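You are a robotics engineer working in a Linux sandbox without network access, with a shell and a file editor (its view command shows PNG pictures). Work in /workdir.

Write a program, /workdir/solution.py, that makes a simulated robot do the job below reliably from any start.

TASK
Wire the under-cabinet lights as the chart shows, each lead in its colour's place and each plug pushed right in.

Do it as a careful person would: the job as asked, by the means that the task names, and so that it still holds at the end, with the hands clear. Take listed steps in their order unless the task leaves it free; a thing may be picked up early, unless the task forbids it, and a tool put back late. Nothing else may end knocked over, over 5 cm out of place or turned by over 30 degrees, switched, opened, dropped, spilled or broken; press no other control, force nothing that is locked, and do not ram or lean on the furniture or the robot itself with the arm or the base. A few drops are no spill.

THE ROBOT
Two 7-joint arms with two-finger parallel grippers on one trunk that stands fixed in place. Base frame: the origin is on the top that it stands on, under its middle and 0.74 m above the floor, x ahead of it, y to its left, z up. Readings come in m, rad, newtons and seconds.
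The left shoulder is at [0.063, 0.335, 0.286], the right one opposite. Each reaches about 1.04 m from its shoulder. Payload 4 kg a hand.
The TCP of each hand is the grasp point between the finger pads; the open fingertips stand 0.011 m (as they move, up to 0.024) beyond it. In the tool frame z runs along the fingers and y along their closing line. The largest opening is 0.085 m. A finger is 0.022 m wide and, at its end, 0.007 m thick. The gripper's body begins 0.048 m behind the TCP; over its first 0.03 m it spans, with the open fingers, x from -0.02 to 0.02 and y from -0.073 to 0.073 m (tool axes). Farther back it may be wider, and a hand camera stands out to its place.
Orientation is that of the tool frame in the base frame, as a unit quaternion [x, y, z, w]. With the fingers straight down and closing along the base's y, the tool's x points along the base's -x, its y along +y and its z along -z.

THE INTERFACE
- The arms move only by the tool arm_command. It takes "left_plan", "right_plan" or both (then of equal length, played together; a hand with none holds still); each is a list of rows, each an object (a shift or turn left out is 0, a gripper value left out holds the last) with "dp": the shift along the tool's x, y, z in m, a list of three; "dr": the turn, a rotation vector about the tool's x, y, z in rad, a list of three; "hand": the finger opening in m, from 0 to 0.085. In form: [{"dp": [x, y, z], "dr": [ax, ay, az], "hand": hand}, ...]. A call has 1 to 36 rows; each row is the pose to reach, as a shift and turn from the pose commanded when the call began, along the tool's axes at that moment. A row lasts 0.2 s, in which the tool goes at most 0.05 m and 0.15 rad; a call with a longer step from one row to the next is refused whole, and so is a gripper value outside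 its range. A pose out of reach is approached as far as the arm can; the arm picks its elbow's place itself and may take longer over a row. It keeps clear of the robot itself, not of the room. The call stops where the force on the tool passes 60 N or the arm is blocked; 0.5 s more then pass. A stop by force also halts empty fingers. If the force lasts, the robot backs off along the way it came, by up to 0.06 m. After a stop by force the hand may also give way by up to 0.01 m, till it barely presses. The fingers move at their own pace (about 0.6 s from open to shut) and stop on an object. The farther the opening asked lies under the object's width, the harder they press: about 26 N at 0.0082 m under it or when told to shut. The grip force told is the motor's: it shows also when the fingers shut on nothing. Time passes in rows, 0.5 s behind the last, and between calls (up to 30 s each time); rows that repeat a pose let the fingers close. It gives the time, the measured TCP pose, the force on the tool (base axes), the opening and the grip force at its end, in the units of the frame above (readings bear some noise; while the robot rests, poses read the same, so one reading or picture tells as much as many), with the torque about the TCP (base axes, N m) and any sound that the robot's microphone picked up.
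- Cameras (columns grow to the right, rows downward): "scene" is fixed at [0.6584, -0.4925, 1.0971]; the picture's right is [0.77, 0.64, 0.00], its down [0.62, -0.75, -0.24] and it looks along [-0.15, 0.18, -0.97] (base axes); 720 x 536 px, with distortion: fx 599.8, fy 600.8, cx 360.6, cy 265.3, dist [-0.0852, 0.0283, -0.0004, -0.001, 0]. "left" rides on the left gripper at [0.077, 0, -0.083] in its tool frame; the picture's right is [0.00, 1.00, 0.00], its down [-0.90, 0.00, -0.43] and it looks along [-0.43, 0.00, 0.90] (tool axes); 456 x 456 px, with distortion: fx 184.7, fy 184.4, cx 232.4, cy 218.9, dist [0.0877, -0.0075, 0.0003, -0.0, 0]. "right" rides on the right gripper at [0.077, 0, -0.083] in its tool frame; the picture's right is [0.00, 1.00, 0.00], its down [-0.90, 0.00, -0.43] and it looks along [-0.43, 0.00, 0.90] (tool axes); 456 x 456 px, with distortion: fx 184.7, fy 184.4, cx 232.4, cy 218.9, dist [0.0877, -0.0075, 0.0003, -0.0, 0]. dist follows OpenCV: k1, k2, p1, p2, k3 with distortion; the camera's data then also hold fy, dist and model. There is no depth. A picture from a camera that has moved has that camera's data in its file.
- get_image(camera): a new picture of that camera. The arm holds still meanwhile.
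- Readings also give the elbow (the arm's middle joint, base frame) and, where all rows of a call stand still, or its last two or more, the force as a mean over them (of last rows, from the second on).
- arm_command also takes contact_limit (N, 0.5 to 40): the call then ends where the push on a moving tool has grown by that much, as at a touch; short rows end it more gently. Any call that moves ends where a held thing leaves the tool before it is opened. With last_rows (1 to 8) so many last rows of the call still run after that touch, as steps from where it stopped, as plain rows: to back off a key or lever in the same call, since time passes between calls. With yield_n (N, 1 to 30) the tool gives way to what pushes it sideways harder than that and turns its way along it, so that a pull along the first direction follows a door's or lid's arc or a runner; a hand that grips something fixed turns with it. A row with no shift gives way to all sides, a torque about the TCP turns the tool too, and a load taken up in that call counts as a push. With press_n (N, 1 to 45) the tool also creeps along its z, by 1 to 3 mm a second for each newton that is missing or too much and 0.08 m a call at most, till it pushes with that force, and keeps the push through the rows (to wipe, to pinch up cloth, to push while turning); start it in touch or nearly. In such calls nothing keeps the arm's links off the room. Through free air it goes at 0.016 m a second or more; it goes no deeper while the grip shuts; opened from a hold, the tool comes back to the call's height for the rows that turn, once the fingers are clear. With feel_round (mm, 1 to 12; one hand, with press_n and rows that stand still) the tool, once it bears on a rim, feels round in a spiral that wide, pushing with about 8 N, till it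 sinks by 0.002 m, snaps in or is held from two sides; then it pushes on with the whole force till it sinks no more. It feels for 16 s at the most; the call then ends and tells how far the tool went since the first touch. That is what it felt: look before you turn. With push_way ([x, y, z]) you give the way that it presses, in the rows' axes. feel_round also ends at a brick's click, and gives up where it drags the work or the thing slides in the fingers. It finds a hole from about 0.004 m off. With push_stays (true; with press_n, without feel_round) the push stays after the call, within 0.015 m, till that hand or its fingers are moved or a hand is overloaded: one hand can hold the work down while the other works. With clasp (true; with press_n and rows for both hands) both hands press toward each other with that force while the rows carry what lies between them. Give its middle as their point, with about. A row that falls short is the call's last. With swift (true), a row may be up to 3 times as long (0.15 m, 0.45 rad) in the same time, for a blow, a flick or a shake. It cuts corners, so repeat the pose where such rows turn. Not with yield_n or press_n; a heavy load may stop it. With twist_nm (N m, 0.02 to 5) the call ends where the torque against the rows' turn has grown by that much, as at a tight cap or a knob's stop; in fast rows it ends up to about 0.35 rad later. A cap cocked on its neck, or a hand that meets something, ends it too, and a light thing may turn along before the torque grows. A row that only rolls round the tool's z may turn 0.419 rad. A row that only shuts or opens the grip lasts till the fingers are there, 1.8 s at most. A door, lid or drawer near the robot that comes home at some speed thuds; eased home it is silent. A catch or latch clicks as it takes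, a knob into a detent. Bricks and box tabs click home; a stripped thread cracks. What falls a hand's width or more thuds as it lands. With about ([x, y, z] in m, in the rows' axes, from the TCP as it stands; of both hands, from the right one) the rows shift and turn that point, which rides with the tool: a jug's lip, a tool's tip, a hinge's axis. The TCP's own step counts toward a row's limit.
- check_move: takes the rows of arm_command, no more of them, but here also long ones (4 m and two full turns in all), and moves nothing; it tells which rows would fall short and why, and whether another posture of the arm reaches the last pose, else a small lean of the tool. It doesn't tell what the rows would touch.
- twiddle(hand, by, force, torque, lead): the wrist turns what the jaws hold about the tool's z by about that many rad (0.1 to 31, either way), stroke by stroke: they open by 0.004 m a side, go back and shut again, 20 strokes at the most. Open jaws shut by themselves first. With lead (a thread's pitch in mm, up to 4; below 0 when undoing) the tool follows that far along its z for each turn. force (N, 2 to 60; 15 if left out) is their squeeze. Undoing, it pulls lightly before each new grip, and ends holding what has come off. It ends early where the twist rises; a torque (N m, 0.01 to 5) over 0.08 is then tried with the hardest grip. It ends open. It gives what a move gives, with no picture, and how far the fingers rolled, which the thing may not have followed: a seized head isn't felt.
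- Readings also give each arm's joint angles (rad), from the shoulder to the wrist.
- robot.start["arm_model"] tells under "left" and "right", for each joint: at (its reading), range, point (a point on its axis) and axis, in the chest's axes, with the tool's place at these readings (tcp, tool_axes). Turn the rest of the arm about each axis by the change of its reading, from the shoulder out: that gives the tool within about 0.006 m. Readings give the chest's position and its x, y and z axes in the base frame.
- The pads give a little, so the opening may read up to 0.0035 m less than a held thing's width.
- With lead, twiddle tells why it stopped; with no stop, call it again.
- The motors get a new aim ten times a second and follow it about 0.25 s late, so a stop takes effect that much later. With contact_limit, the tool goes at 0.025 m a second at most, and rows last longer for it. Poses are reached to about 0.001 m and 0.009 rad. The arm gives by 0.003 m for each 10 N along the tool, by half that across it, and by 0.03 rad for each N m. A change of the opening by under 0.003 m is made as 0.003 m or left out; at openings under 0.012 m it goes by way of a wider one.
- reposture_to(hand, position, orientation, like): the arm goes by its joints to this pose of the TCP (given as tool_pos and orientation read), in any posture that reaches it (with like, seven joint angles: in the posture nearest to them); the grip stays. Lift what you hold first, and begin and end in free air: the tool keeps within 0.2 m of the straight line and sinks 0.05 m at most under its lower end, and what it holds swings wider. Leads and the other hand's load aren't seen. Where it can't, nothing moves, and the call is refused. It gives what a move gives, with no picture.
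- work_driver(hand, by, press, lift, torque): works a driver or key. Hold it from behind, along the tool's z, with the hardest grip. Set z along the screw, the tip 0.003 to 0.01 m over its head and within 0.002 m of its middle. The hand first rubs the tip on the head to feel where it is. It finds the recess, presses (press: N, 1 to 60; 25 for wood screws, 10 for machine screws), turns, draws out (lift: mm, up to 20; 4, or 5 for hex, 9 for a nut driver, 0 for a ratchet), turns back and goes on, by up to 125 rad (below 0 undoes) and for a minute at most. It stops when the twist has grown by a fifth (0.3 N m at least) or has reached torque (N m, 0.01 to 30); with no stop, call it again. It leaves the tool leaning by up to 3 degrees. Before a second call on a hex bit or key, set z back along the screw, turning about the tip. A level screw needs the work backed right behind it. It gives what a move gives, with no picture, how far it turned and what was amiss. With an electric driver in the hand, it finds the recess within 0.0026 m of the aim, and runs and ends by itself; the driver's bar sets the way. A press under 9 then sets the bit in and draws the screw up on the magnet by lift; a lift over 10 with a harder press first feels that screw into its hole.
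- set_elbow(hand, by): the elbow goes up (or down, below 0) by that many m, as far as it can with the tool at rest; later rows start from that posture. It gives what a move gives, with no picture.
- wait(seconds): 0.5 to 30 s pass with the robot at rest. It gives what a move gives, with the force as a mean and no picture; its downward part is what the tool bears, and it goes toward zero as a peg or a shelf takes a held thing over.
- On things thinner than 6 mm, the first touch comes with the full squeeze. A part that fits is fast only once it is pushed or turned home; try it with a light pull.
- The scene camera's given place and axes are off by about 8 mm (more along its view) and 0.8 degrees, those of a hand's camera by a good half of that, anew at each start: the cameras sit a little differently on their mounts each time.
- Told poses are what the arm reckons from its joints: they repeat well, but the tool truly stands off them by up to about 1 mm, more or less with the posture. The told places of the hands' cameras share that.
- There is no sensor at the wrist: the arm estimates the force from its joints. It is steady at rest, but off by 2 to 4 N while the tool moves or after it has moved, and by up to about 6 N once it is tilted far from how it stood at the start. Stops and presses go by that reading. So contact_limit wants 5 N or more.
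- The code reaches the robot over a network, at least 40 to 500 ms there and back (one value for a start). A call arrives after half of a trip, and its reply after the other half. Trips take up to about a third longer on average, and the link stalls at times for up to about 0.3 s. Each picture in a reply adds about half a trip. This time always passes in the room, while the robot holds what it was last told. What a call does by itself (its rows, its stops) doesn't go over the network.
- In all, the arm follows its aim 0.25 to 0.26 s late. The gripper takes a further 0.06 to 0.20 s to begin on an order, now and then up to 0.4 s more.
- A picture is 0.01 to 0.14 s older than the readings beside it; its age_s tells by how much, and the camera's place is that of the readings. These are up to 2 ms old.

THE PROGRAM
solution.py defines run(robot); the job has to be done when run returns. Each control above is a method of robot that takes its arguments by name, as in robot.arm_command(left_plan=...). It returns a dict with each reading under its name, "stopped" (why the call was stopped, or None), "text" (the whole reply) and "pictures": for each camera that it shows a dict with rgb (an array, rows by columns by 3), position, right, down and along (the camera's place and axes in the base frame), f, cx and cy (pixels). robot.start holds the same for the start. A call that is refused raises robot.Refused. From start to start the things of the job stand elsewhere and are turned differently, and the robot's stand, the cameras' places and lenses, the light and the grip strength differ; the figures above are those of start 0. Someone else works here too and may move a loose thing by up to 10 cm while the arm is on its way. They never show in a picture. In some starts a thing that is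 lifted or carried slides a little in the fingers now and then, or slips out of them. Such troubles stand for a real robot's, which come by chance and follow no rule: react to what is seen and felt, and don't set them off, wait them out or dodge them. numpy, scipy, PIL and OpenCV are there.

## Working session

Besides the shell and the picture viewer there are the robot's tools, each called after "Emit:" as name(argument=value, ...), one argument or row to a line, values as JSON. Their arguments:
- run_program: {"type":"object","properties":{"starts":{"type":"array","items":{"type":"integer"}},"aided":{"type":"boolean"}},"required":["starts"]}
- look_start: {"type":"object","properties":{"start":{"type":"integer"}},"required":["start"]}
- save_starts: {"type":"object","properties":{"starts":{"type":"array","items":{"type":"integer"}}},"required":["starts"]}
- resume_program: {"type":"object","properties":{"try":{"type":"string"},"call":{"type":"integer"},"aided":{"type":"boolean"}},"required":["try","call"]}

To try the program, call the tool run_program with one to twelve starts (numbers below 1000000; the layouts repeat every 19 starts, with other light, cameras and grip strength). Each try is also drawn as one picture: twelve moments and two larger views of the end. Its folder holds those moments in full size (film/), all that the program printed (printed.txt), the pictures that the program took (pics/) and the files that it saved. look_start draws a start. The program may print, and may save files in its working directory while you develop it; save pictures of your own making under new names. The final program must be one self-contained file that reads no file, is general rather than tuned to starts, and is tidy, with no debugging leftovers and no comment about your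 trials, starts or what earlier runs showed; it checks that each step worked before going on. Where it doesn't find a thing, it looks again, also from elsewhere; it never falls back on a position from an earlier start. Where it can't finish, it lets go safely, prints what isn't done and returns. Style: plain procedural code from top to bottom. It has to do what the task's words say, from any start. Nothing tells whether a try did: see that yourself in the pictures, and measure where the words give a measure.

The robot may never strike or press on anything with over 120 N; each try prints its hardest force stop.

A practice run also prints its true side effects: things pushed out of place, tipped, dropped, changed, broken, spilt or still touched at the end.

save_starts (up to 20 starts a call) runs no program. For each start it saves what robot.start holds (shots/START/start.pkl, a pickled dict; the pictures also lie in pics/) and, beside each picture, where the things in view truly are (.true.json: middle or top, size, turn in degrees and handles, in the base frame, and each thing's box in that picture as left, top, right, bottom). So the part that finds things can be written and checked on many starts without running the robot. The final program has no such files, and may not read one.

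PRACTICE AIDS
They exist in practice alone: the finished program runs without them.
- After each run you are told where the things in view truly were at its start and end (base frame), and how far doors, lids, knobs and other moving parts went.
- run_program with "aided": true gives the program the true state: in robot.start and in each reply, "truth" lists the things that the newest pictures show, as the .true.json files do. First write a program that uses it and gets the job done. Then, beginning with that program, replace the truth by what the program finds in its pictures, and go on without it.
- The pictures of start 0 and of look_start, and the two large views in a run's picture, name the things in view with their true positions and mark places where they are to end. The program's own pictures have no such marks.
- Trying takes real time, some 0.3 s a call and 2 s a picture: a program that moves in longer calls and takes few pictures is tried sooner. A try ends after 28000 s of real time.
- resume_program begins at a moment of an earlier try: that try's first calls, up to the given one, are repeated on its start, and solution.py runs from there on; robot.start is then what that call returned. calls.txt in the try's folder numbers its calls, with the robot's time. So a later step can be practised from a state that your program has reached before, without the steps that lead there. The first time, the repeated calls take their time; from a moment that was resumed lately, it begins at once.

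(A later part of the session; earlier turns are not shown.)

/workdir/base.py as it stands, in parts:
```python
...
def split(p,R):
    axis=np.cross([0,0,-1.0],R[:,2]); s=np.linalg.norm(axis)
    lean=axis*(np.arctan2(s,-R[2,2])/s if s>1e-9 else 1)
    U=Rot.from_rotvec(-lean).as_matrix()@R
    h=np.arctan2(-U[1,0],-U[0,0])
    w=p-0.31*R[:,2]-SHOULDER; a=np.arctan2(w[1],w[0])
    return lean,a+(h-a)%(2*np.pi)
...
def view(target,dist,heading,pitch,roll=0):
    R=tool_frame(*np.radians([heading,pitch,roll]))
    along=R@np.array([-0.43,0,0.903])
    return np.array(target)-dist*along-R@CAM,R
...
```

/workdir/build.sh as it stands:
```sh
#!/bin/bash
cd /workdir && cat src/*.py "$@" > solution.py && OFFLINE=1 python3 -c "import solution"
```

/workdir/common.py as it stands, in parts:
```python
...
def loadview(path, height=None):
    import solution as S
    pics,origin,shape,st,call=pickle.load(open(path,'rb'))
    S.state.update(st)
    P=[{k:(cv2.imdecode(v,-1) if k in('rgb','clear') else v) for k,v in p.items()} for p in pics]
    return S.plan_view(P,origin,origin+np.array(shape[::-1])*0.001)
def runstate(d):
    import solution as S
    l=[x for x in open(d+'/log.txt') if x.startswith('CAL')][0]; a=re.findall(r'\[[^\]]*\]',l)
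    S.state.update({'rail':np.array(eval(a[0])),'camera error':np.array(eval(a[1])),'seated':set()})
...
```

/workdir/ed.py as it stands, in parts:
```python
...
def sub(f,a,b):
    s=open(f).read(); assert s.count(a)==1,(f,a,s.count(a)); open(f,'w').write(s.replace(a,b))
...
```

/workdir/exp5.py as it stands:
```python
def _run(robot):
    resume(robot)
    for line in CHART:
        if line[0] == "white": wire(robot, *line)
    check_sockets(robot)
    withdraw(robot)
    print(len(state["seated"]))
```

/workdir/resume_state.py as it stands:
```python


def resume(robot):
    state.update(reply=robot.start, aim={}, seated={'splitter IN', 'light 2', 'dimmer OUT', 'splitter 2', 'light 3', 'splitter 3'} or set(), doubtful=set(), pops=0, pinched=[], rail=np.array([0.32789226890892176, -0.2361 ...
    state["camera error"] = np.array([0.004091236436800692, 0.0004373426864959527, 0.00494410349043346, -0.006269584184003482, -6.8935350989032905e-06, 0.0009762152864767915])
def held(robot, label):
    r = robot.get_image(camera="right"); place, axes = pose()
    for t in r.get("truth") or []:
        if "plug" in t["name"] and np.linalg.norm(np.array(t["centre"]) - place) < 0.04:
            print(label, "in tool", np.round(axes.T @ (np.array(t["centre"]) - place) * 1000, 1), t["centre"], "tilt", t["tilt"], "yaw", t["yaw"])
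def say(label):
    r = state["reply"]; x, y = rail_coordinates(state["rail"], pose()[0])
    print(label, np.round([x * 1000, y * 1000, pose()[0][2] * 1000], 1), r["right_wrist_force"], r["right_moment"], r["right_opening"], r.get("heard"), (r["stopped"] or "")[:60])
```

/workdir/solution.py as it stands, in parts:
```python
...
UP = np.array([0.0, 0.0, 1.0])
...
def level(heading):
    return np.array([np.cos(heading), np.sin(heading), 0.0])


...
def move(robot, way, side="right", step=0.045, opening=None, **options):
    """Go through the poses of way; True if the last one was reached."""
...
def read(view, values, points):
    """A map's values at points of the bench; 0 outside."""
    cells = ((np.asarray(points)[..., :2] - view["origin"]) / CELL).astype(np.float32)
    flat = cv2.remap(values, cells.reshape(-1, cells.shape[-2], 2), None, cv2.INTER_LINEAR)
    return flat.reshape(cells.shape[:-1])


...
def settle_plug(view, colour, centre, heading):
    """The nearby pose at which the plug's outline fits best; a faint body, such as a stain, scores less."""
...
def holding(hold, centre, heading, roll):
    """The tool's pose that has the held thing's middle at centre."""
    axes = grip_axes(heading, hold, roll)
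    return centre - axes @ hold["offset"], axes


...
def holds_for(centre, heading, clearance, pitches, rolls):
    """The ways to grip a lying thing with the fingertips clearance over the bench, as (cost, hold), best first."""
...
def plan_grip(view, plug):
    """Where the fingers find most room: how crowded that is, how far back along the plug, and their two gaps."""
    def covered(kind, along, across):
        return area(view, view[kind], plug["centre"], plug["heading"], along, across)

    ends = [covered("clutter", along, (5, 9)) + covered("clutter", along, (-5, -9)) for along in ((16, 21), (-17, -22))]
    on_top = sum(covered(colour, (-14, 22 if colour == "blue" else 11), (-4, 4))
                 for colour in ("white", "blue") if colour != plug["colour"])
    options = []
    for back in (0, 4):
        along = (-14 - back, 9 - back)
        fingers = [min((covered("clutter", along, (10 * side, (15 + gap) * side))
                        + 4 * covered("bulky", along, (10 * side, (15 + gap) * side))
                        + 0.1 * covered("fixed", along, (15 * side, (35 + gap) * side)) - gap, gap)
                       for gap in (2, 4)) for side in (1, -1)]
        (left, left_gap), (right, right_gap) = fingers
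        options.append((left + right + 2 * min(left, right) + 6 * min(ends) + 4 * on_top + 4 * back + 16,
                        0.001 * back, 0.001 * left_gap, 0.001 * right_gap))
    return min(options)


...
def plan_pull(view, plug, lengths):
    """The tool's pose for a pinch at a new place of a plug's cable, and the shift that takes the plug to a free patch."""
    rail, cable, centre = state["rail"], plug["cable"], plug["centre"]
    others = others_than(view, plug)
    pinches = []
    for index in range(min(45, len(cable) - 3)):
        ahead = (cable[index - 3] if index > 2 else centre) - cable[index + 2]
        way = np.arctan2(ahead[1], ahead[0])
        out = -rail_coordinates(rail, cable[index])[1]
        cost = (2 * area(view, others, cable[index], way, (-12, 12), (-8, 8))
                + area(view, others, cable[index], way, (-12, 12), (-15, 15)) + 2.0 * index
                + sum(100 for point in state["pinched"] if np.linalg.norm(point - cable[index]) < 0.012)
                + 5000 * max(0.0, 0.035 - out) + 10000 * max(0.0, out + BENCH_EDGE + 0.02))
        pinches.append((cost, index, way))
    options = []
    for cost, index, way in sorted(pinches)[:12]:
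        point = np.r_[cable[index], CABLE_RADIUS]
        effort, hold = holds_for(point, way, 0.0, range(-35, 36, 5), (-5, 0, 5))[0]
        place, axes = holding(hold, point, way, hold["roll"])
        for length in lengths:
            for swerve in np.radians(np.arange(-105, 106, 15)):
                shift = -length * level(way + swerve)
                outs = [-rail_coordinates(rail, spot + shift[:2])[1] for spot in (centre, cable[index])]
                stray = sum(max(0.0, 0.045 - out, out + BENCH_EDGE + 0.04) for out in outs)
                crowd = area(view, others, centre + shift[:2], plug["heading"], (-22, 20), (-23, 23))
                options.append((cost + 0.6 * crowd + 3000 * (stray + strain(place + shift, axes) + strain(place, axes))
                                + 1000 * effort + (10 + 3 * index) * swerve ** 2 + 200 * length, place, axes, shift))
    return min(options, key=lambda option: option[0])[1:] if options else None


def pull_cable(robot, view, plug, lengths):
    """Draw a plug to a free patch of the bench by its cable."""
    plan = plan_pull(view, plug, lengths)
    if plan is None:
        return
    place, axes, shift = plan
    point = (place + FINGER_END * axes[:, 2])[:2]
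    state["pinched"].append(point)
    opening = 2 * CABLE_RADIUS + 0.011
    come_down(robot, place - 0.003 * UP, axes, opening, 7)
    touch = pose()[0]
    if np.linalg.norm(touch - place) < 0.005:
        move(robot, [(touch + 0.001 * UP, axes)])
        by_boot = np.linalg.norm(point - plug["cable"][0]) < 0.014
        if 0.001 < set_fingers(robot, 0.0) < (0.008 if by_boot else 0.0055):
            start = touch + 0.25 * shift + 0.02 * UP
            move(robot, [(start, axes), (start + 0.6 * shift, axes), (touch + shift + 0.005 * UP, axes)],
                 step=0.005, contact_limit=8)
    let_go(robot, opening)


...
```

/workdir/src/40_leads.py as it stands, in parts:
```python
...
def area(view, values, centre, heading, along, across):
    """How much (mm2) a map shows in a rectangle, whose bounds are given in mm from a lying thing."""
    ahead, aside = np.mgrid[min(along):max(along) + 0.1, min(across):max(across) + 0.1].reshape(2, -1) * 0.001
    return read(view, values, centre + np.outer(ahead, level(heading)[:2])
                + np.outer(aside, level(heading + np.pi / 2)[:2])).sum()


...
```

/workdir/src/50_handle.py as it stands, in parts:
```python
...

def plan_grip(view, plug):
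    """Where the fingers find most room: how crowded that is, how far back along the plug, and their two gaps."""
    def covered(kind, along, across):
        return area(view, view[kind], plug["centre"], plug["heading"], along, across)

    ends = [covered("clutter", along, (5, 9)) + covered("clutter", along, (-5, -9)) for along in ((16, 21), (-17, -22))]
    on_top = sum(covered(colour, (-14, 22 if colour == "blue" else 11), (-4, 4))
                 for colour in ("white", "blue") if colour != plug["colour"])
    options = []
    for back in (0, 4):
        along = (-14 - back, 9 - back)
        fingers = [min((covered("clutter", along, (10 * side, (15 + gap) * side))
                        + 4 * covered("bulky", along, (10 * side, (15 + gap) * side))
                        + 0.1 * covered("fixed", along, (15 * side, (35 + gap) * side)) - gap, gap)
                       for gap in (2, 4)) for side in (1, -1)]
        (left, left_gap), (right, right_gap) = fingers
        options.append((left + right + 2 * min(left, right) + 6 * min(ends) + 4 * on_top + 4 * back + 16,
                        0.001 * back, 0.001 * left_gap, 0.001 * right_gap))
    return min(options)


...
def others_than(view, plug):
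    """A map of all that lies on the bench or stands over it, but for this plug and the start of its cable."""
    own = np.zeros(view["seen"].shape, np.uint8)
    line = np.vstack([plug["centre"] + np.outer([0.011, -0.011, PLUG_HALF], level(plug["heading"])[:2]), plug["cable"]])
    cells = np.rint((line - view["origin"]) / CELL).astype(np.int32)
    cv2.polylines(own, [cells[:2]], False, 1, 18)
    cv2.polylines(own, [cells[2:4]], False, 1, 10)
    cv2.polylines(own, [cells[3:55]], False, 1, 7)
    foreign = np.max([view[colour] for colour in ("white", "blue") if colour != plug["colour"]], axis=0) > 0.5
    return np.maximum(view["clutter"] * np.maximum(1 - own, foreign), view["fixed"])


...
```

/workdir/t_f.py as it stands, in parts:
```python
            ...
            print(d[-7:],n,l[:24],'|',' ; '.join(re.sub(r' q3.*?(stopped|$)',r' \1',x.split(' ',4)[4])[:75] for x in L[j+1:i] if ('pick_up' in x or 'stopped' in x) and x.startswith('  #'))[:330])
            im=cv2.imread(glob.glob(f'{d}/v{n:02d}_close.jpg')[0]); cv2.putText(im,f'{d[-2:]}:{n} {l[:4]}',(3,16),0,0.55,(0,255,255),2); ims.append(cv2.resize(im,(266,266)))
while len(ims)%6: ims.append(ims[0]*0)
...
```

View /workdir/v/a.png

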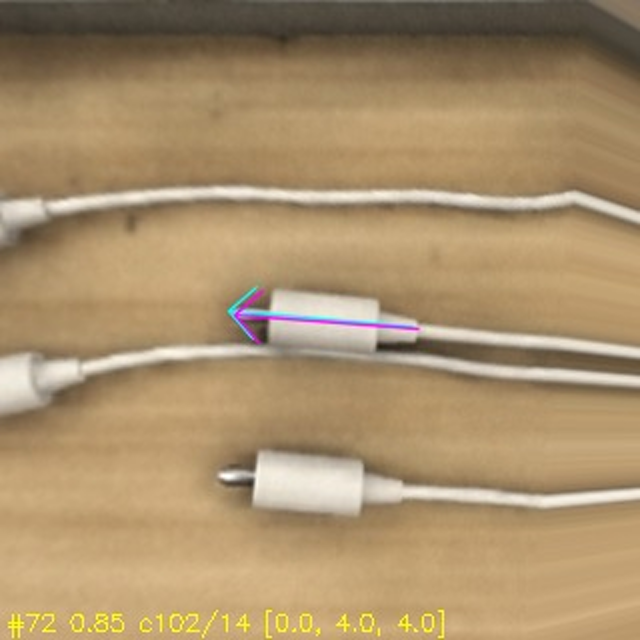

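```bash
cd /workdir && cat > t_cr.py <<'E'
from common import *
import solution as S, sys
rows=[]
for d in sorted(glob.glob('runs/01[4-8]_*')):
    if not os.path.exists(d+'/log.txt'): continue
    L=open(d+'/log.txt').read().split('\n')
    for i,l in enumerate(L):
        m=re.match(r'CLOSE (\d+) ([\d.]+) c(\d+)/(\d+)',l)
        if m and int(m[3])>=int(sys.argv[1]) and int(m[3])<int(sys.argv[2]):
            nxt=next((x for x in L[i+1:] if x.startswith(('PICK','PULL'))),'')
            rows.append((int(m[3]),d,int(m[1]),'pull' if nxt.startswith('PULL') else ('fail' if nxt.endswith('None') else 'ok')))
rows.sort(); ims=[]
for c,d,n,o in rows:
    im=cv2.imread(f'{d}/v{n:02d}_close.jpg')[70:250,70:250].copy()
    cv2.putText(im,f'{d[6:8]}/{d.split("start")[1]}:{n} c{c} {o}',(2,12),0,0.42,(0,255,255),1); ims.append(im)
print(len(ims))
while len(ims)%8: ims.append(ims[0]*0)
cv2.imwrite('v/a.png',np.vstack([np.hstack(ims[k:k+8]) for k in range(0,len(ims),8)]))
E
python3 t_cr.py 35 400
```

```text
53
```

View /workdir/v/a.png

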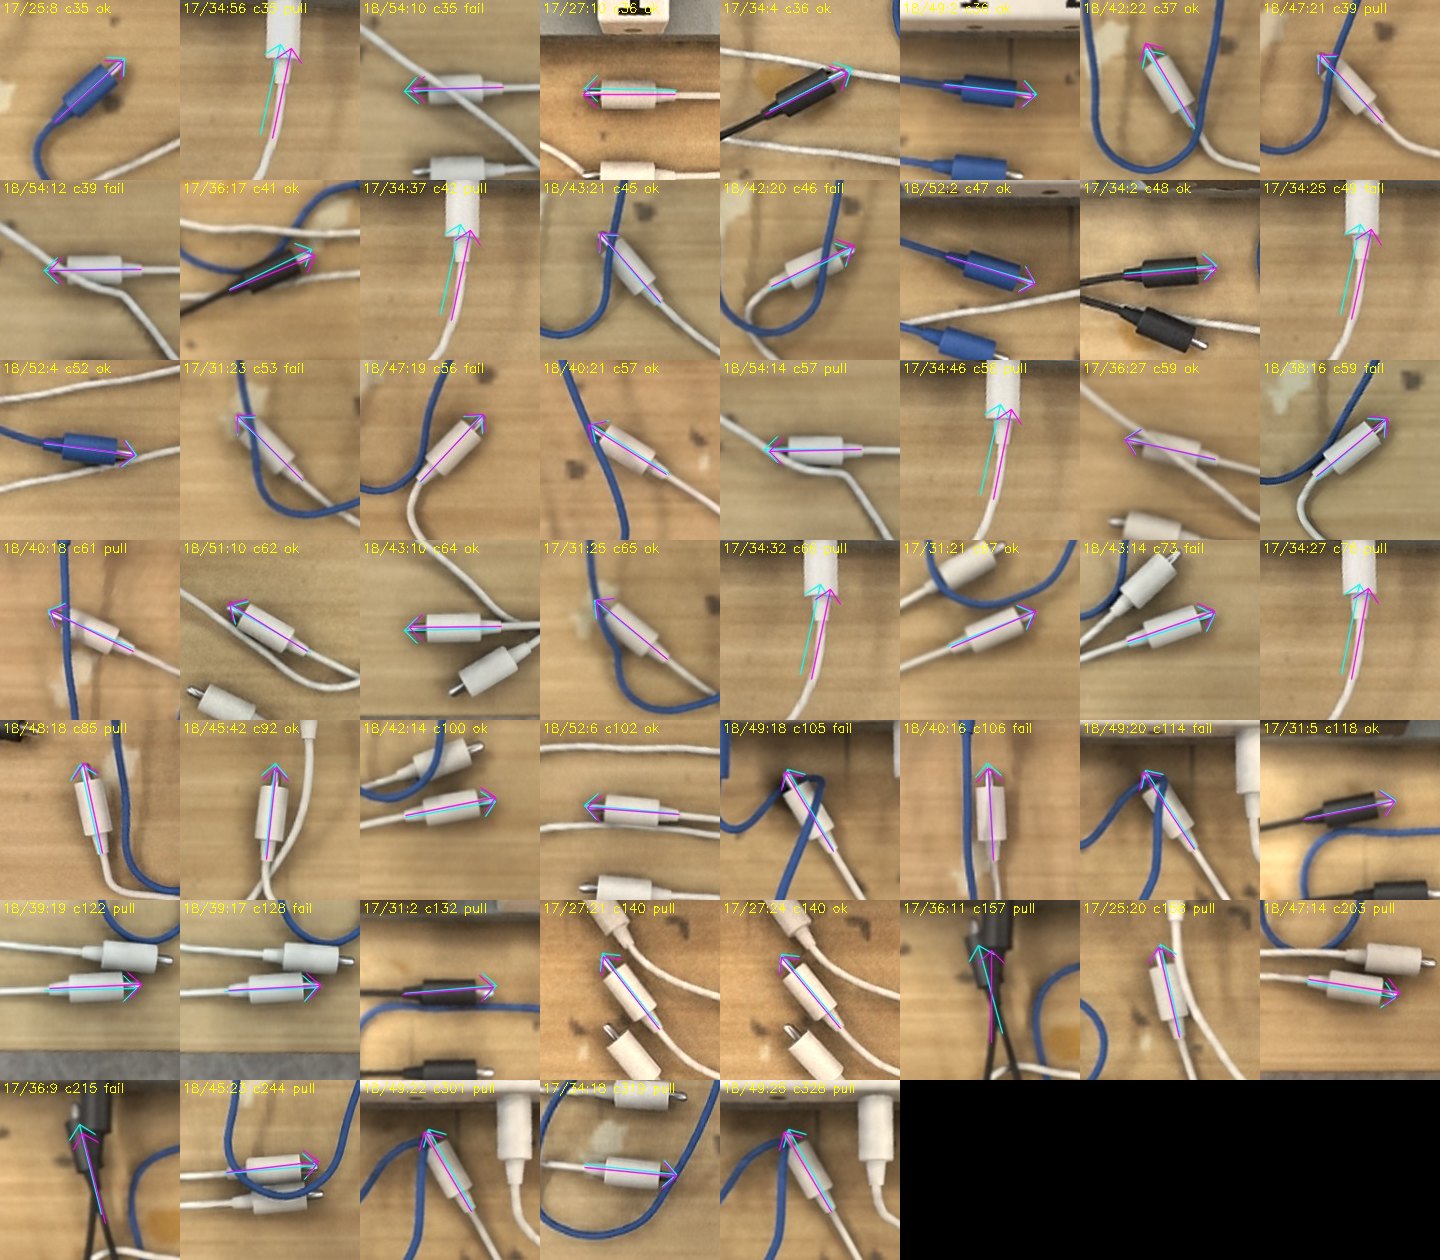

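```bash
cd /workdir && cat ed.py && python3 - <<'E'
from ed import *
sub(H,'''covered("clutter", along, (5, 9)) + covered("clutter", along, (-5, -9)) for along in ((16, 21), (-17, -22))]''',
 '''covered("clutter", along, (5, 11)) + covered("clutter", along, (-5, -11)) for along in ((16, 21), (-17, -22))]''')
sub(H,'''        place, axes = holding(hold, point, way, hold["roll"])
        for length in lengths:''','''        to_lowest_corner = np.clip(0.05 * hold["pitch"], -0.011, 0.011) - 0.0025
        place, axes = holding(hold, point + to_lowest_corner * level(way), way, hold["roll"])
        for length in lengths:''')
E
python3 - <<'E'
import numpy as np,sys
sys.path.insert(0,'/workdir')
import os; os.environ['OFFLINE']='1'
os.chdir('/workdir'); os.system('./build.sh dbg.py resume_state.py exp5.py')
import solution as S
for p in (-35,-20,-5,0,5,20,35):
    point=np.array([0.5,-0.3,0.002]); way=0.3
    hold=S.holds_for(point,way,0.0,[p],[0])[0][1]
    for k in (0,np.clip(0.05*hold['pitch'],-0.011,0.011)-0.0025, np.clip(0.05*hold['pitch'],-0.011,0.011)+0.0025):
        place,axes=S.holding(hold,point+k*S.level(way),way,0)
        c=[place+axes@np.array([x,0,S.FINGER_END]) for x in (-0.011,0.011)]
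        c.sort(key=lambda q:q[2])
        print(p,round(k*1000,1),[(round((q-point)@S.level(way)*1000,1),round(q[2]*1000,1)) for q in c],end=' | ')
    print()
E
```

```text
import re
def sub(f,a,b):
    s=open(f).read(); assert s.count(a)==1,(f,a,s.count(a)); open(f,'w').write(s.replace(a,b))
def subdef(f,name,new):
    s=open(f).read(); m=re.search(r'def '+name+r'\(.*?(\n\n\n|\Z)',s,re.S); open(f,'w').write(s.replace(m.group(0),new.strip('\n')+'\n\n\n' if new else ''))
D='src/00_head.py'; M='src/10_motion.py'; C='src/20_camera.py'; A='src/30_rail.py'; L='src/40_leads.py'; H='src/50_handle.py'; R='src/90_run.py'
-35 0 [(np.float64(9.5), np.float64(0.0)), (np.float64(-8.5), np.float64(12.6))] | -35 -13.5 [(np.float64(-4.0), np.float64(0.0)), (np.float64(-22.0), np.float64(12.6))] | -35 -8.5 [(np.float64(1.0), np.float64(0.0)), (np.float64(-17.0), np.float64(12.6))] | 
-20 0 [(np.float64(8.5), np.float64(-0.0)), (np.float64(-12.2), np.float64(7.5))] | -20 -13.5 [(np.float64(-5.0), np.float64(-0.0)), (np.float64(-25.7), np.float64(7.5))] | -20 -8.5 [(np.float64(-0.0), np.float64(-0.0)), (np.float64(-20.7), np.float64(7.5))] | 
-5 0 [(np.float64(8.4), np.float64(0.0)), (np.float64(-13.5), np.float64(1.9))] | -5 -6.9 [(np.float64(1.5), np.float64(0.0)), (np.float64(-20.4), np.float64(1.9))] | -5 -1.9 [(np.float64(6.5), np.float64(0.0)), (np.float64(-15.4), np.float64(1.9))] | 
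0 0 [(np.float64(-13.5), np.float64(-0.0)), (np.float64(8.5), np.float64(-0.0))] | 0 -2.5 [(np.float64(-16.0), np.float64(-0.0)), (np.float64(6.0), np.float64(-0.0))] | 0 2.5 [(np.float64(-11.0), np.float64(-0.0)), (np.float64(11.0), np.float64(-0.0))] | 
5 0 [(np.float64(-13.4), np.float64(0.0)), (np.float64(8.5), np.float64(1.9))] | 5 1.9 [(np.float64(-11.5), np.float64(0.0)), (np.float64(10.4), np.float64(1.9))] | 5 6.9 [(np.float64(-6.5), np.float64(0.0)), (np.float64(15.4), np.float64(1.9))] | 
20 0 [(np.float64(-13.5), np.float64(0.0)), (np.float64(7.2), np.float64(7.5))] | 20 8.5 [(np.float64(-5.0), np.float64(0.0)), (np.float64(15.7), np.float64(7.5))] | 20 13.5 [(np.float64(0.0), np.float64(0.0)), (np.float64(20.7), np.float64(7.5))] | 
35 0 [(np.float64(-14.5), np.float64(0.0)), (np.float64(3.5), np.float64(12.6))] | 35 8.5 [(np.float64(-6.0), np.float64(0.0)), (np.float64(12.0), np.float64(12.6))] | 35 13.5 [(np.float64(-1.0), np.float64(0.0)), (np.float64(17.0), np.float64(12.6))] | 
```

```bash
cd /workdir && python3 - <<'E'
from ed import *
sub(H,'''np.clip(0.05 * hold["pitch"], -0.011, 0.011) - 0.0025''','''np.interp(hold["pitch"], [-0.2, 0.2], [-0.008, 0.013])''')
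sub(H,'''move(robot, [(touch + 0.001 * UP, axes)])''','''move(robot, [(touch + 0.0007 * UP, axes)])''')
E
./build.sh dbg.py resume_state.py exp5.py; python3 t_cr.py 0 0 2>/dev/null; cat > t_cr2.py <<'E'
from common import *
import solution as S
for d in sorted(glob.glob('runs/018_*')):
    out=[]
    for l in open(d+'/log.txt'):
        m=re.match(r'CLOSE (\d+) ([\d.]+) c(\d+)/(\d+) \[.*?\] (\[.*?\]) (-?\d+) (\[.*?\])',l)
        if m:
            v=loadview(f'{d}/v{int(m[1]):02d}.pkl'); c=(np.array(eval(m[5]))+eval(m[7]))/1000
            best=max((S.settle_plug(v,col,c,np.radians(int(m[6]))) for col in S.CABLE_LENGTH),key=lambda p:p['score'])
            n=S.plan_grip(v,best)[0]
            if n>60: out.append(f'{m[1]}:{m[3]}->{n:.0f}')
    print(d,out)
E
python3 t_cr2.py
```

```text
0
runs/018_start38 ['16:59->62', '18:30->209', '20:6->193', '22:0->287']
runs/018_start39 ['14:683->686', '17:128->132', '19:122->121', '26:28->261', '28:0->275']
runs/018_start40 ['16:106->150', '18:61->220', '21:57->168', '23:0->239', '25:0->242', '27:0->180']
runs/018_start42 ['14:100->101', '20:46->221', '24:0->206', '26:0->279', '28:0->220']
runs/018_start43 ['10:64->68', '14:73->74', '21:45->230', '23:8->256', '25:0->265']
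runs/018_start45 ['19:31->236', '21:0->252', '23:244->330', '26:0->195', '42:92->94']
runs/018_start47 ['14:203->206', '21:39->223', '26:2->231', '28:0->287']
runs/018_start48 ['16:4->172', '18:85->154', '23:29->268', '25:0->215']
runs/018_start49 ['16:4->147', '18:105->295', '20:114->432', '22:301->372', '25:328->410', '30:2->205', '32:0->233']
runs/018_start51 ['10:62->66', '18:3->217', '20:0->288', '22:0->200']
runs/018_start52 ['6:102->133', '12:521->616', '21:494->759', '24:0->263', '26:0->283']
runs/018_start54 ['14:57->68', '25:0->254', '27:0->226']
```

Emit:
resume_program(
  try="018_start52",
  call=170,
)

```text
start 52: the program ran to its end; ended at 800 s after 169 calls; force stops 0; side effects: none; picture: runs/024_start52/film.png
truly, at the start (base frame, m): black lead middle [0.266, -0.279, 0.003]; black plug middle [0.347, -0.321, 0.007], turned 88.0 degrees; black plug middle [0.357, -0.282, 0.007], turned -109.0 degrees; blue lead middle [0.426, -0.268, 0.005]; blue plug middle [0.505, -0.306, 0.007], turned 75.0 degrees; blue plug middle [0.517, -0.268, 0.007], turned 82.0 degrees; white lead middle [0.786, -0.298, 0.003]; white plug middle [0.667, -0.326, 0.007], turned 103.0 degrees; white plug middle [0.659, -0.286, 0.007], turned -80.0 degrees; white lead middle [0.47, -0.319, 0.002]; white plug middle [0.595, -0.313, 0.007], turned 105.0 degrees; white plug middle [0.587, -0.274, 0.007], turned -83.0 degrees; white lead middle [0.872, -0.341, 0.002]; white plug middle [0.746, -0.349, 0.007], turned 90.0 degrees; white plug middle [0.75, -0.309, 0.007], turned -103.0 degrees; wiring chart middle [0.491, -0.011, 0.133], turned 0.0 degrees
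truly, at the end (base frame, m): black lead middle [0.265, -0.281, 0.003]; black plug middle [0.347, -0.321, 0.007], turned -126.0 degrees; black plug middle [0.349, -0.303, 0.007], turned 97.0 degrees; blue lead middle [0.431, -0.316, 0.022]; blue plug middle [0.5, -0.249, 0.032], turned -1.0 degrees; blue plug middle [0.437, -0.248, 0.031], turned 70.0 degrees; white lead middle [0.697, -0.311, 0.024]; white plug middle [0.543, -0.249, 0.03], turned 1.0 degrees; white plug middle [0.715, -0.249, 0.031], turned 4.0 degrees; white lead middle [0.697, -0.356, 0.014]; white plug middle [0.814, -0.249, 0.031], turned 172.0 degrees; white plug middle [0.583, -0.249, 0.031], turned 53.0 degrees; white lead middle [0.759, -0.333, 0.014]; white plug middle [0.624, -0.249, 0.031], turned 5.0 degrees; white plug middle [0.914, -0.249, 0.031], turned -1.0 degrees; leaflet middle [0.59, 0.221, 0.133], turned 180.0 degrees
8
STEPS s?s?fvrx|dR+gc+|
```

```bash
cd /workdir && python3 - <<'E'
from ed import *
sub(H,'''    on_top = sum(covered(colour, (-14, 22 if colour == "blue" else 11), (-4, 4))
                 for colour in ("white", "blue") if colour != plug["colour"])
''','''    on_top = sum(area(view, foreign(view, plug, [colour]), plug["centre"], plug["heading"], (-14, reach), (-4, 4))
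                 for colour, reach in (("white", 11), ("blue", 22)))
''')
sub(H,'''def plan_grip(view, plug):''','''def foreign(view, plug, colours):
    """A map of where one of these colours shows more than the plug's own."""
    return (np.max([view[colour] for colour in colours], axis=0) > np.maximum(view[plug["colour"]], 0.5)).astype(np.float32)


def plan_grip(view, plug):''')
sub(H,'''    foreign = np.max([view[colour] for colour in ("white", "blue") if colour != plug["colour"]], axis=0) > 0.5
    return np.maximum(view["clutter"] * np.maximum(1 - own, foreign), view["fixed"])''','''    return np.maximum(view["clutter"] * np.maximum(1 - own, foreign(view, plug, ("white", "blue"))), view["fixed"])''')
E
./build.sh dbg.py; python3 t_cr2.py; cat runs/024_start52/log.txt | grep -vE "survey|let_go" | cut -c1-200 | head -80
```

```text
runs/018_start38 ['18:30->210']
runs/018_start39 ['14:683->685', '17:128->128', '19:122->117']
runs/018_start40 ['16:106->150', '18:61->221', '21:57->168']
runs/018_start42 ['14:100->100', '20:46->221']
runs/018_start43 ['10:64->64', '14:73->73', '21:45->231']
runs/018_start45 ['23:244->324', '26:0->190', '42:92->92']
runs/018_start47 ['14:203->202', '21:39->218']
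runs/018_start48 ['16:4->171', '18:85->153']
runs/018_start49 ['16:4->150', '18:105->285', '20:114->419', '22:301->374', '25:328->411']
runs/018_start51 ['10:62->62']
runs/018_start52 ['6:102->128', '12:521->600', '21:494->495']
runs/018_start54 []
LEADS 1 white 1 []  3.8s
STRAY 102 10.5s
LEADS 2 white 1 []  4.4s
STRAY 102 12.8s
PULL 3 ([862.7, -256.0, 26.3], [29.5, -57.9, -0.0])
  #17 t=448 come_down [863.2, -254.6, 73.2] F [-1.6, -1.5, -2.3] o 0.0152 0.1 q3 0.169
  #18 t=451 come_down [863.5, -256.2, 26.7] F [-3.5, -3.0, 2.8] o 0.0147 0.1 q3 0.197
  #19 t=452 come_down [863.6, -256.3, 26.7] F [-1.0, -2.0, 0.2] o 0.0152 0.1 q3 0.195
  #20 t=453 pull_cable [863.6, -256.2, 26.7] F [-1.1, -3.0, -0.7] o 0.0147 0.1 q3 0.197
  #21 t=454 pull_cable [864.4, -255.3, 26.6] F [-0.9, 1.6, -2.3] o 0.0027 32.4 q3 0.197
  #22 t=458 pull_cable [893.7, -313.4, 31.7] F [-1.9, 0.0, -2.0] o 0.0027 32.8 q3 0.187
LEADS 4 white 1 [] 14(0.90,0.86) 7.2s
  #31 t=482 look_closely [763.8, -268.1, 89.8] F [0.3, 0.3, -1.3] o 0.024 0.1 q3 0.298
CLOSE 5 0.91 c6/25 [0.0, 2.0, 4.0] [840.9, -292.2] 162 [-1.2, -0.7]
  #33 t=484 come_down [837.7, -297.6, 80.6] F [-0.7, -0.5, -2.4] o 0.02 0.1 q3 0.178
  #34 t=486 come_down [836.9, -297.5, 30.4] F [-0.9, -1.6, -1.2] o 0.02 0.0 q3 0.166
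  #35 t=487 pick_up [836.9, -297.4, 30.4] F [-1.0, -1.6, -1.2] o 0.014 32.8 q3 0.166
  #36 t=490 pick_up [837.5, -297.6, 81.4] F [-0.6, -2.4, -3.8] o 0.014 32.9 q3 0.171
PICK light 1 ([0.0, -10.0, -15.0], [-2.8, 0.0, 23.8])
  #37 t=496 put_down [760.3, -305.0, 33.0] F [0.5, -0.8, -1.7] o 0.014 32.9 q3 0.318
PUTDOWN
LEADS 6 white 1 [] 16(0.88,0.74) 6.1s
  #46 t=517 look_closely [683.9, -295.2, 91.8] F [0.0, 1.0, -1.3] o 0.0245 0.0 q3 0.267
CLOSE 7 0.90 c35/42 [0.0, 4.0, 4.0] [758.8, -308.5] 170 [1.0, -1.5]
  #48 t=520 come_down [761.5, -309.4, 76.3] F [-0.8, -0.5, -1.4] o 0.0215 0.1 q3 0.279
  #49 t=522 come_down [761.3, -308.8, 28.6] F [-3.7, 0.6, 3.1] o 0.0215 0.3 q3 0.271
  #50 t=523 come_down [761.0, -308.9, 28.5] F [-2.2, 1.1, 1.4] o 0.0213 0.1 q3 0.269
  #51 t=524 pick_up [761.6, -309.1, 27.9] F [-2.4, 1.6, 0.4] o 0.0135 32.4 q3 0.269
  #52 t=527 pick_up [762.5, -308.7, 78.4] F [-0.5, -0.6, -2.7] o 0.0135 33.0 q3 0.272
PICK light 1 ([0.0, -5.0, 0.0], [-3.4, 0.0, 20.7])
  #53 t=532 carry [715.4, -276.6, 52.0] F [-1.8, 0.1, -0.1] o 0.0135 32.9 q3 0.571
  #54 t=533 push_in [715.5, -264.8, 52.1] F [-0.5, -0.9, -2.2] o 0.0135 32.6 q3 0.571
  #55 t=551 push_in [712.9, -254.2, 56.6] F [-2.2, -9.0, 0.9] o 0.0135 32.6 q3 0.604 the right tool went since the first touch: [-0.0026, 0.0032, 0.0045]
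  #56 t=553 rock_home [712.7, -253.0, 57.0] F [-1.5, -24.2, 0.7] o 0.0135 32.4 q3 0.621
  #57 t=555 rock_home [712.6, -255.0, 54.9] F [-2.3, -25.0, 3.7] o 0.0135 32.9 q3 0.562
  #58 t=558 rock_home [712.4, -257.1, 52.6] F [-2.8, -24.7, -2.0] o 0.0135 32.7 q3 0.497
  #59 t=560 rock_home [712.5, -257.9, 49.5] F [-1.4, -24.9, 1.2] o 0.0135 32.9 q3 0.429
  #60 t=562 rock_home [712.5, -253.8, 54.2] F [1.9, -24.4, -1.3] o 0.0135 33.0 q3 0.55
  #61 t=564 rock_home [712.7, -249.2, 58.1] F [1.8, -24.3, 0.3] o 0.0135 33.2 q3 0.668
  #62 t=566 ease_off [712.7, -250.8, 57.9] F [0.4, -3.7, -0.7] o 0.0135 32.2 q3 0.648
PUSH light 1 False [714.9, -235.9, 31.0]
  #65 t=574 look_at_sockets [753.4, -317.3, 100.1] F [-0.4, 1.4, -3.3] o 0.0245 0.1 q3 -0.017
  #66 t=576 look_at_sockets [762.8, -332.8, 97.9] F [-0.8, 0.3, -1.5] o 0.0245 0.1 q3 -0.133
  #68 t=577 look_at_sockets [885.5, -332.5, 92.0] F [-1.7, -0.6, -2.1] o 0.0245 0.1 q3 -0.131
  #70 t=580 look_at_sockets [562.6, -333.4, 98.7] F [1.0, 1.3, -0.3] o 0.0245 0.1 q3 -0.143
  #72 t=582 look_at_sockets [386.0, -334.7, 99.3] F [0.7, 0.9, -1.7] o 0.0245 0.1 q3 -0.148
SOCKETS {'light 1': inf, 'light 2': -1.5, 'light 3': -1.2, 'splitter IN': -1.1, 'splitter 2': -1.6, 'splitter 3': -1.4, 'dimmer OUT': -1.2} seated 6 pops 0 {'light 1'}
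  #74 t=587 come_down [660.2, -268.2, 111.6] F [-1.1, -1.3, -1.4] o 0.0245 0.2 q3 0.553
  #75 t=588 come_down [715.8, -256.0, 94.7] F [-1.4, -1.7, 0.1] o 0.0245 0.0 q3 0.639
  #76 t=591 come_down [714.6, -255.0, 44.6] F [0.2, -0.2, -1.2] o 0.0245 0.1 q3 0.641
  #77 t=592 grip_seated [714.7, -255.1, 44.8] F [0.2, -0.2, -1.3] o 0.0 23.5 q3 0.641
RESEAT light 1 inf False True False
LEADS 8 white 1 [] 16(0.94,0.74) 6.4s
  #89 t=618 look_closely [776.9, -334.7, 101.4] F [-0.1, 0.0, -1.4] o 0.024 0.7 q3 -0.133
CLOSE 9 0.95 c1/1 [0.0, 4.0, 4.0] [719.5, -293.5] 147 [0.8, -1.2]
  #91 t=620 come_down [722.6, -295.8, 77.0] F [-0.4, -0.1, -1.5] o 0.0208 0.0 q3 -0.101
  #92 t=623 come_down [723.0, -296.1, 25.3] F [-0.9, 1.4, -0.4] o 0.0208 0.0 q3 -0.103
  #93 t=624 pick_up [723.2, -295.9, 26.4] F [-0.9, 1.2, -1.0] o 0.014 32.8 q3 -0.103
  #94 t=627 pick_up [723.3, -295.4, 78.3] F [0.9, 1.2, -2.9] o 0.014 32.8 q3 -0.113
PICK light 1 ([180.0, 0.0, 0.0], [3.1, -0.0, 19.4])
  #95 t=631 carry [715.5, -278.6, 50.5] F [-0.1, -1.0, -0.8] o 0.014 32.7 q3 0.091
  #96 t=632 push_in [715.0, -266.5, 51.3] F [-1.6, 0.0, -2.9] o 0.014 33.0 q3 0.089
  #97 t=650 push_in [715.2, -255.9, 53.4] F [-13.2, -7.9, -4.1] o 0.014 32.8 q3 0.103 the right tool went since the first touch: [-0.0002, 0.0027, 0.0012]
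  #98 t=652 rock_home [715.0, -255.1, 54.0] F [-12.5, -23.4, -2.4] o 0.014 32.5 q3 0.117
  #99 t=654 rock_home [715.0, -257.2, 51.9] F [-10.9, -23.9, -1.4] o 0.014 33.1 q3 0.052
  #100 t=657 rock_home [714.8, -257.0, 49.2] F [-9.1, -23.6, -3.1] o 0.014 32.1 q3 -0.014
  #101 t=659 rock_home [714.6, -254.1, 46.7] F [-7.1, -23.8, -6.3] o 0.014 32.8 q3 -0.079 heard: snap
  #102 t=661 ease_off [714.8, -254.5, 45.9] F [-4.6, -2.4, -8.2] o 0.014 32.6 q3 -0.098
PUSH light 1 True [714.9, -235.9, 31.0]
LEADS 10 white 1 ['light 1'] 23(0.90,0.66) 6.1s
  #113 t=682 look_closely [703.5, -321.7, 98.4] F [-0.6, 1.3, -0.4] o 0.0245 0.0 q3 0.319
CLOSE 11 gone [777.1, -328.1] 177 None
LEADS 12 white 1 ['light 1'] 23(0.90,0.67) 6.2s
PULL 13 ([833.6, -326.5, 26.0], [2.4, 44.9, -0.0])
  #123 t=705 come_down [832.1, -327.8, 71.3] F [-0.1, -0.5, -1.9] o 0.0152 0.0 q3 0.271
  #124 t=708 come_down [832.2, -327.5, 26.5] F [-0.5, -0.6, -1.2] o 0.0152 0.2 q3 0.257 stopped in row 10 (right hand): the force on the tool changed by as much as was asked; the
  #125 t=709 come_down [833.4, -326.8, 26.5] F [-1.5, -0.9, -1.0] o 0.0152 0.0 q3 0.258
  #126 t=710 pull_cable [833.3, -326.7, 26.5] F [-1.0, -0.4, -0.6] o 0.0152 0.1 q3 0.251
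  #127 t=711 pull_cable [833.2, -326.6, 26.3] F [-1.1, 0.3, -1.9] o 0.002 33.0 q3 0.251
  #128 t=715 pull_cable [835.2, -281.6, 31.1] F [-1.6, -1.3, -1.0] o 0.002 32.5 q3 0.26
```

```bash
cd /workdir && ./build.sh dbg.py && python3 -c "import solution" && rm -f log.txt && cp -r src src_v4
```

```text
(no output)
```

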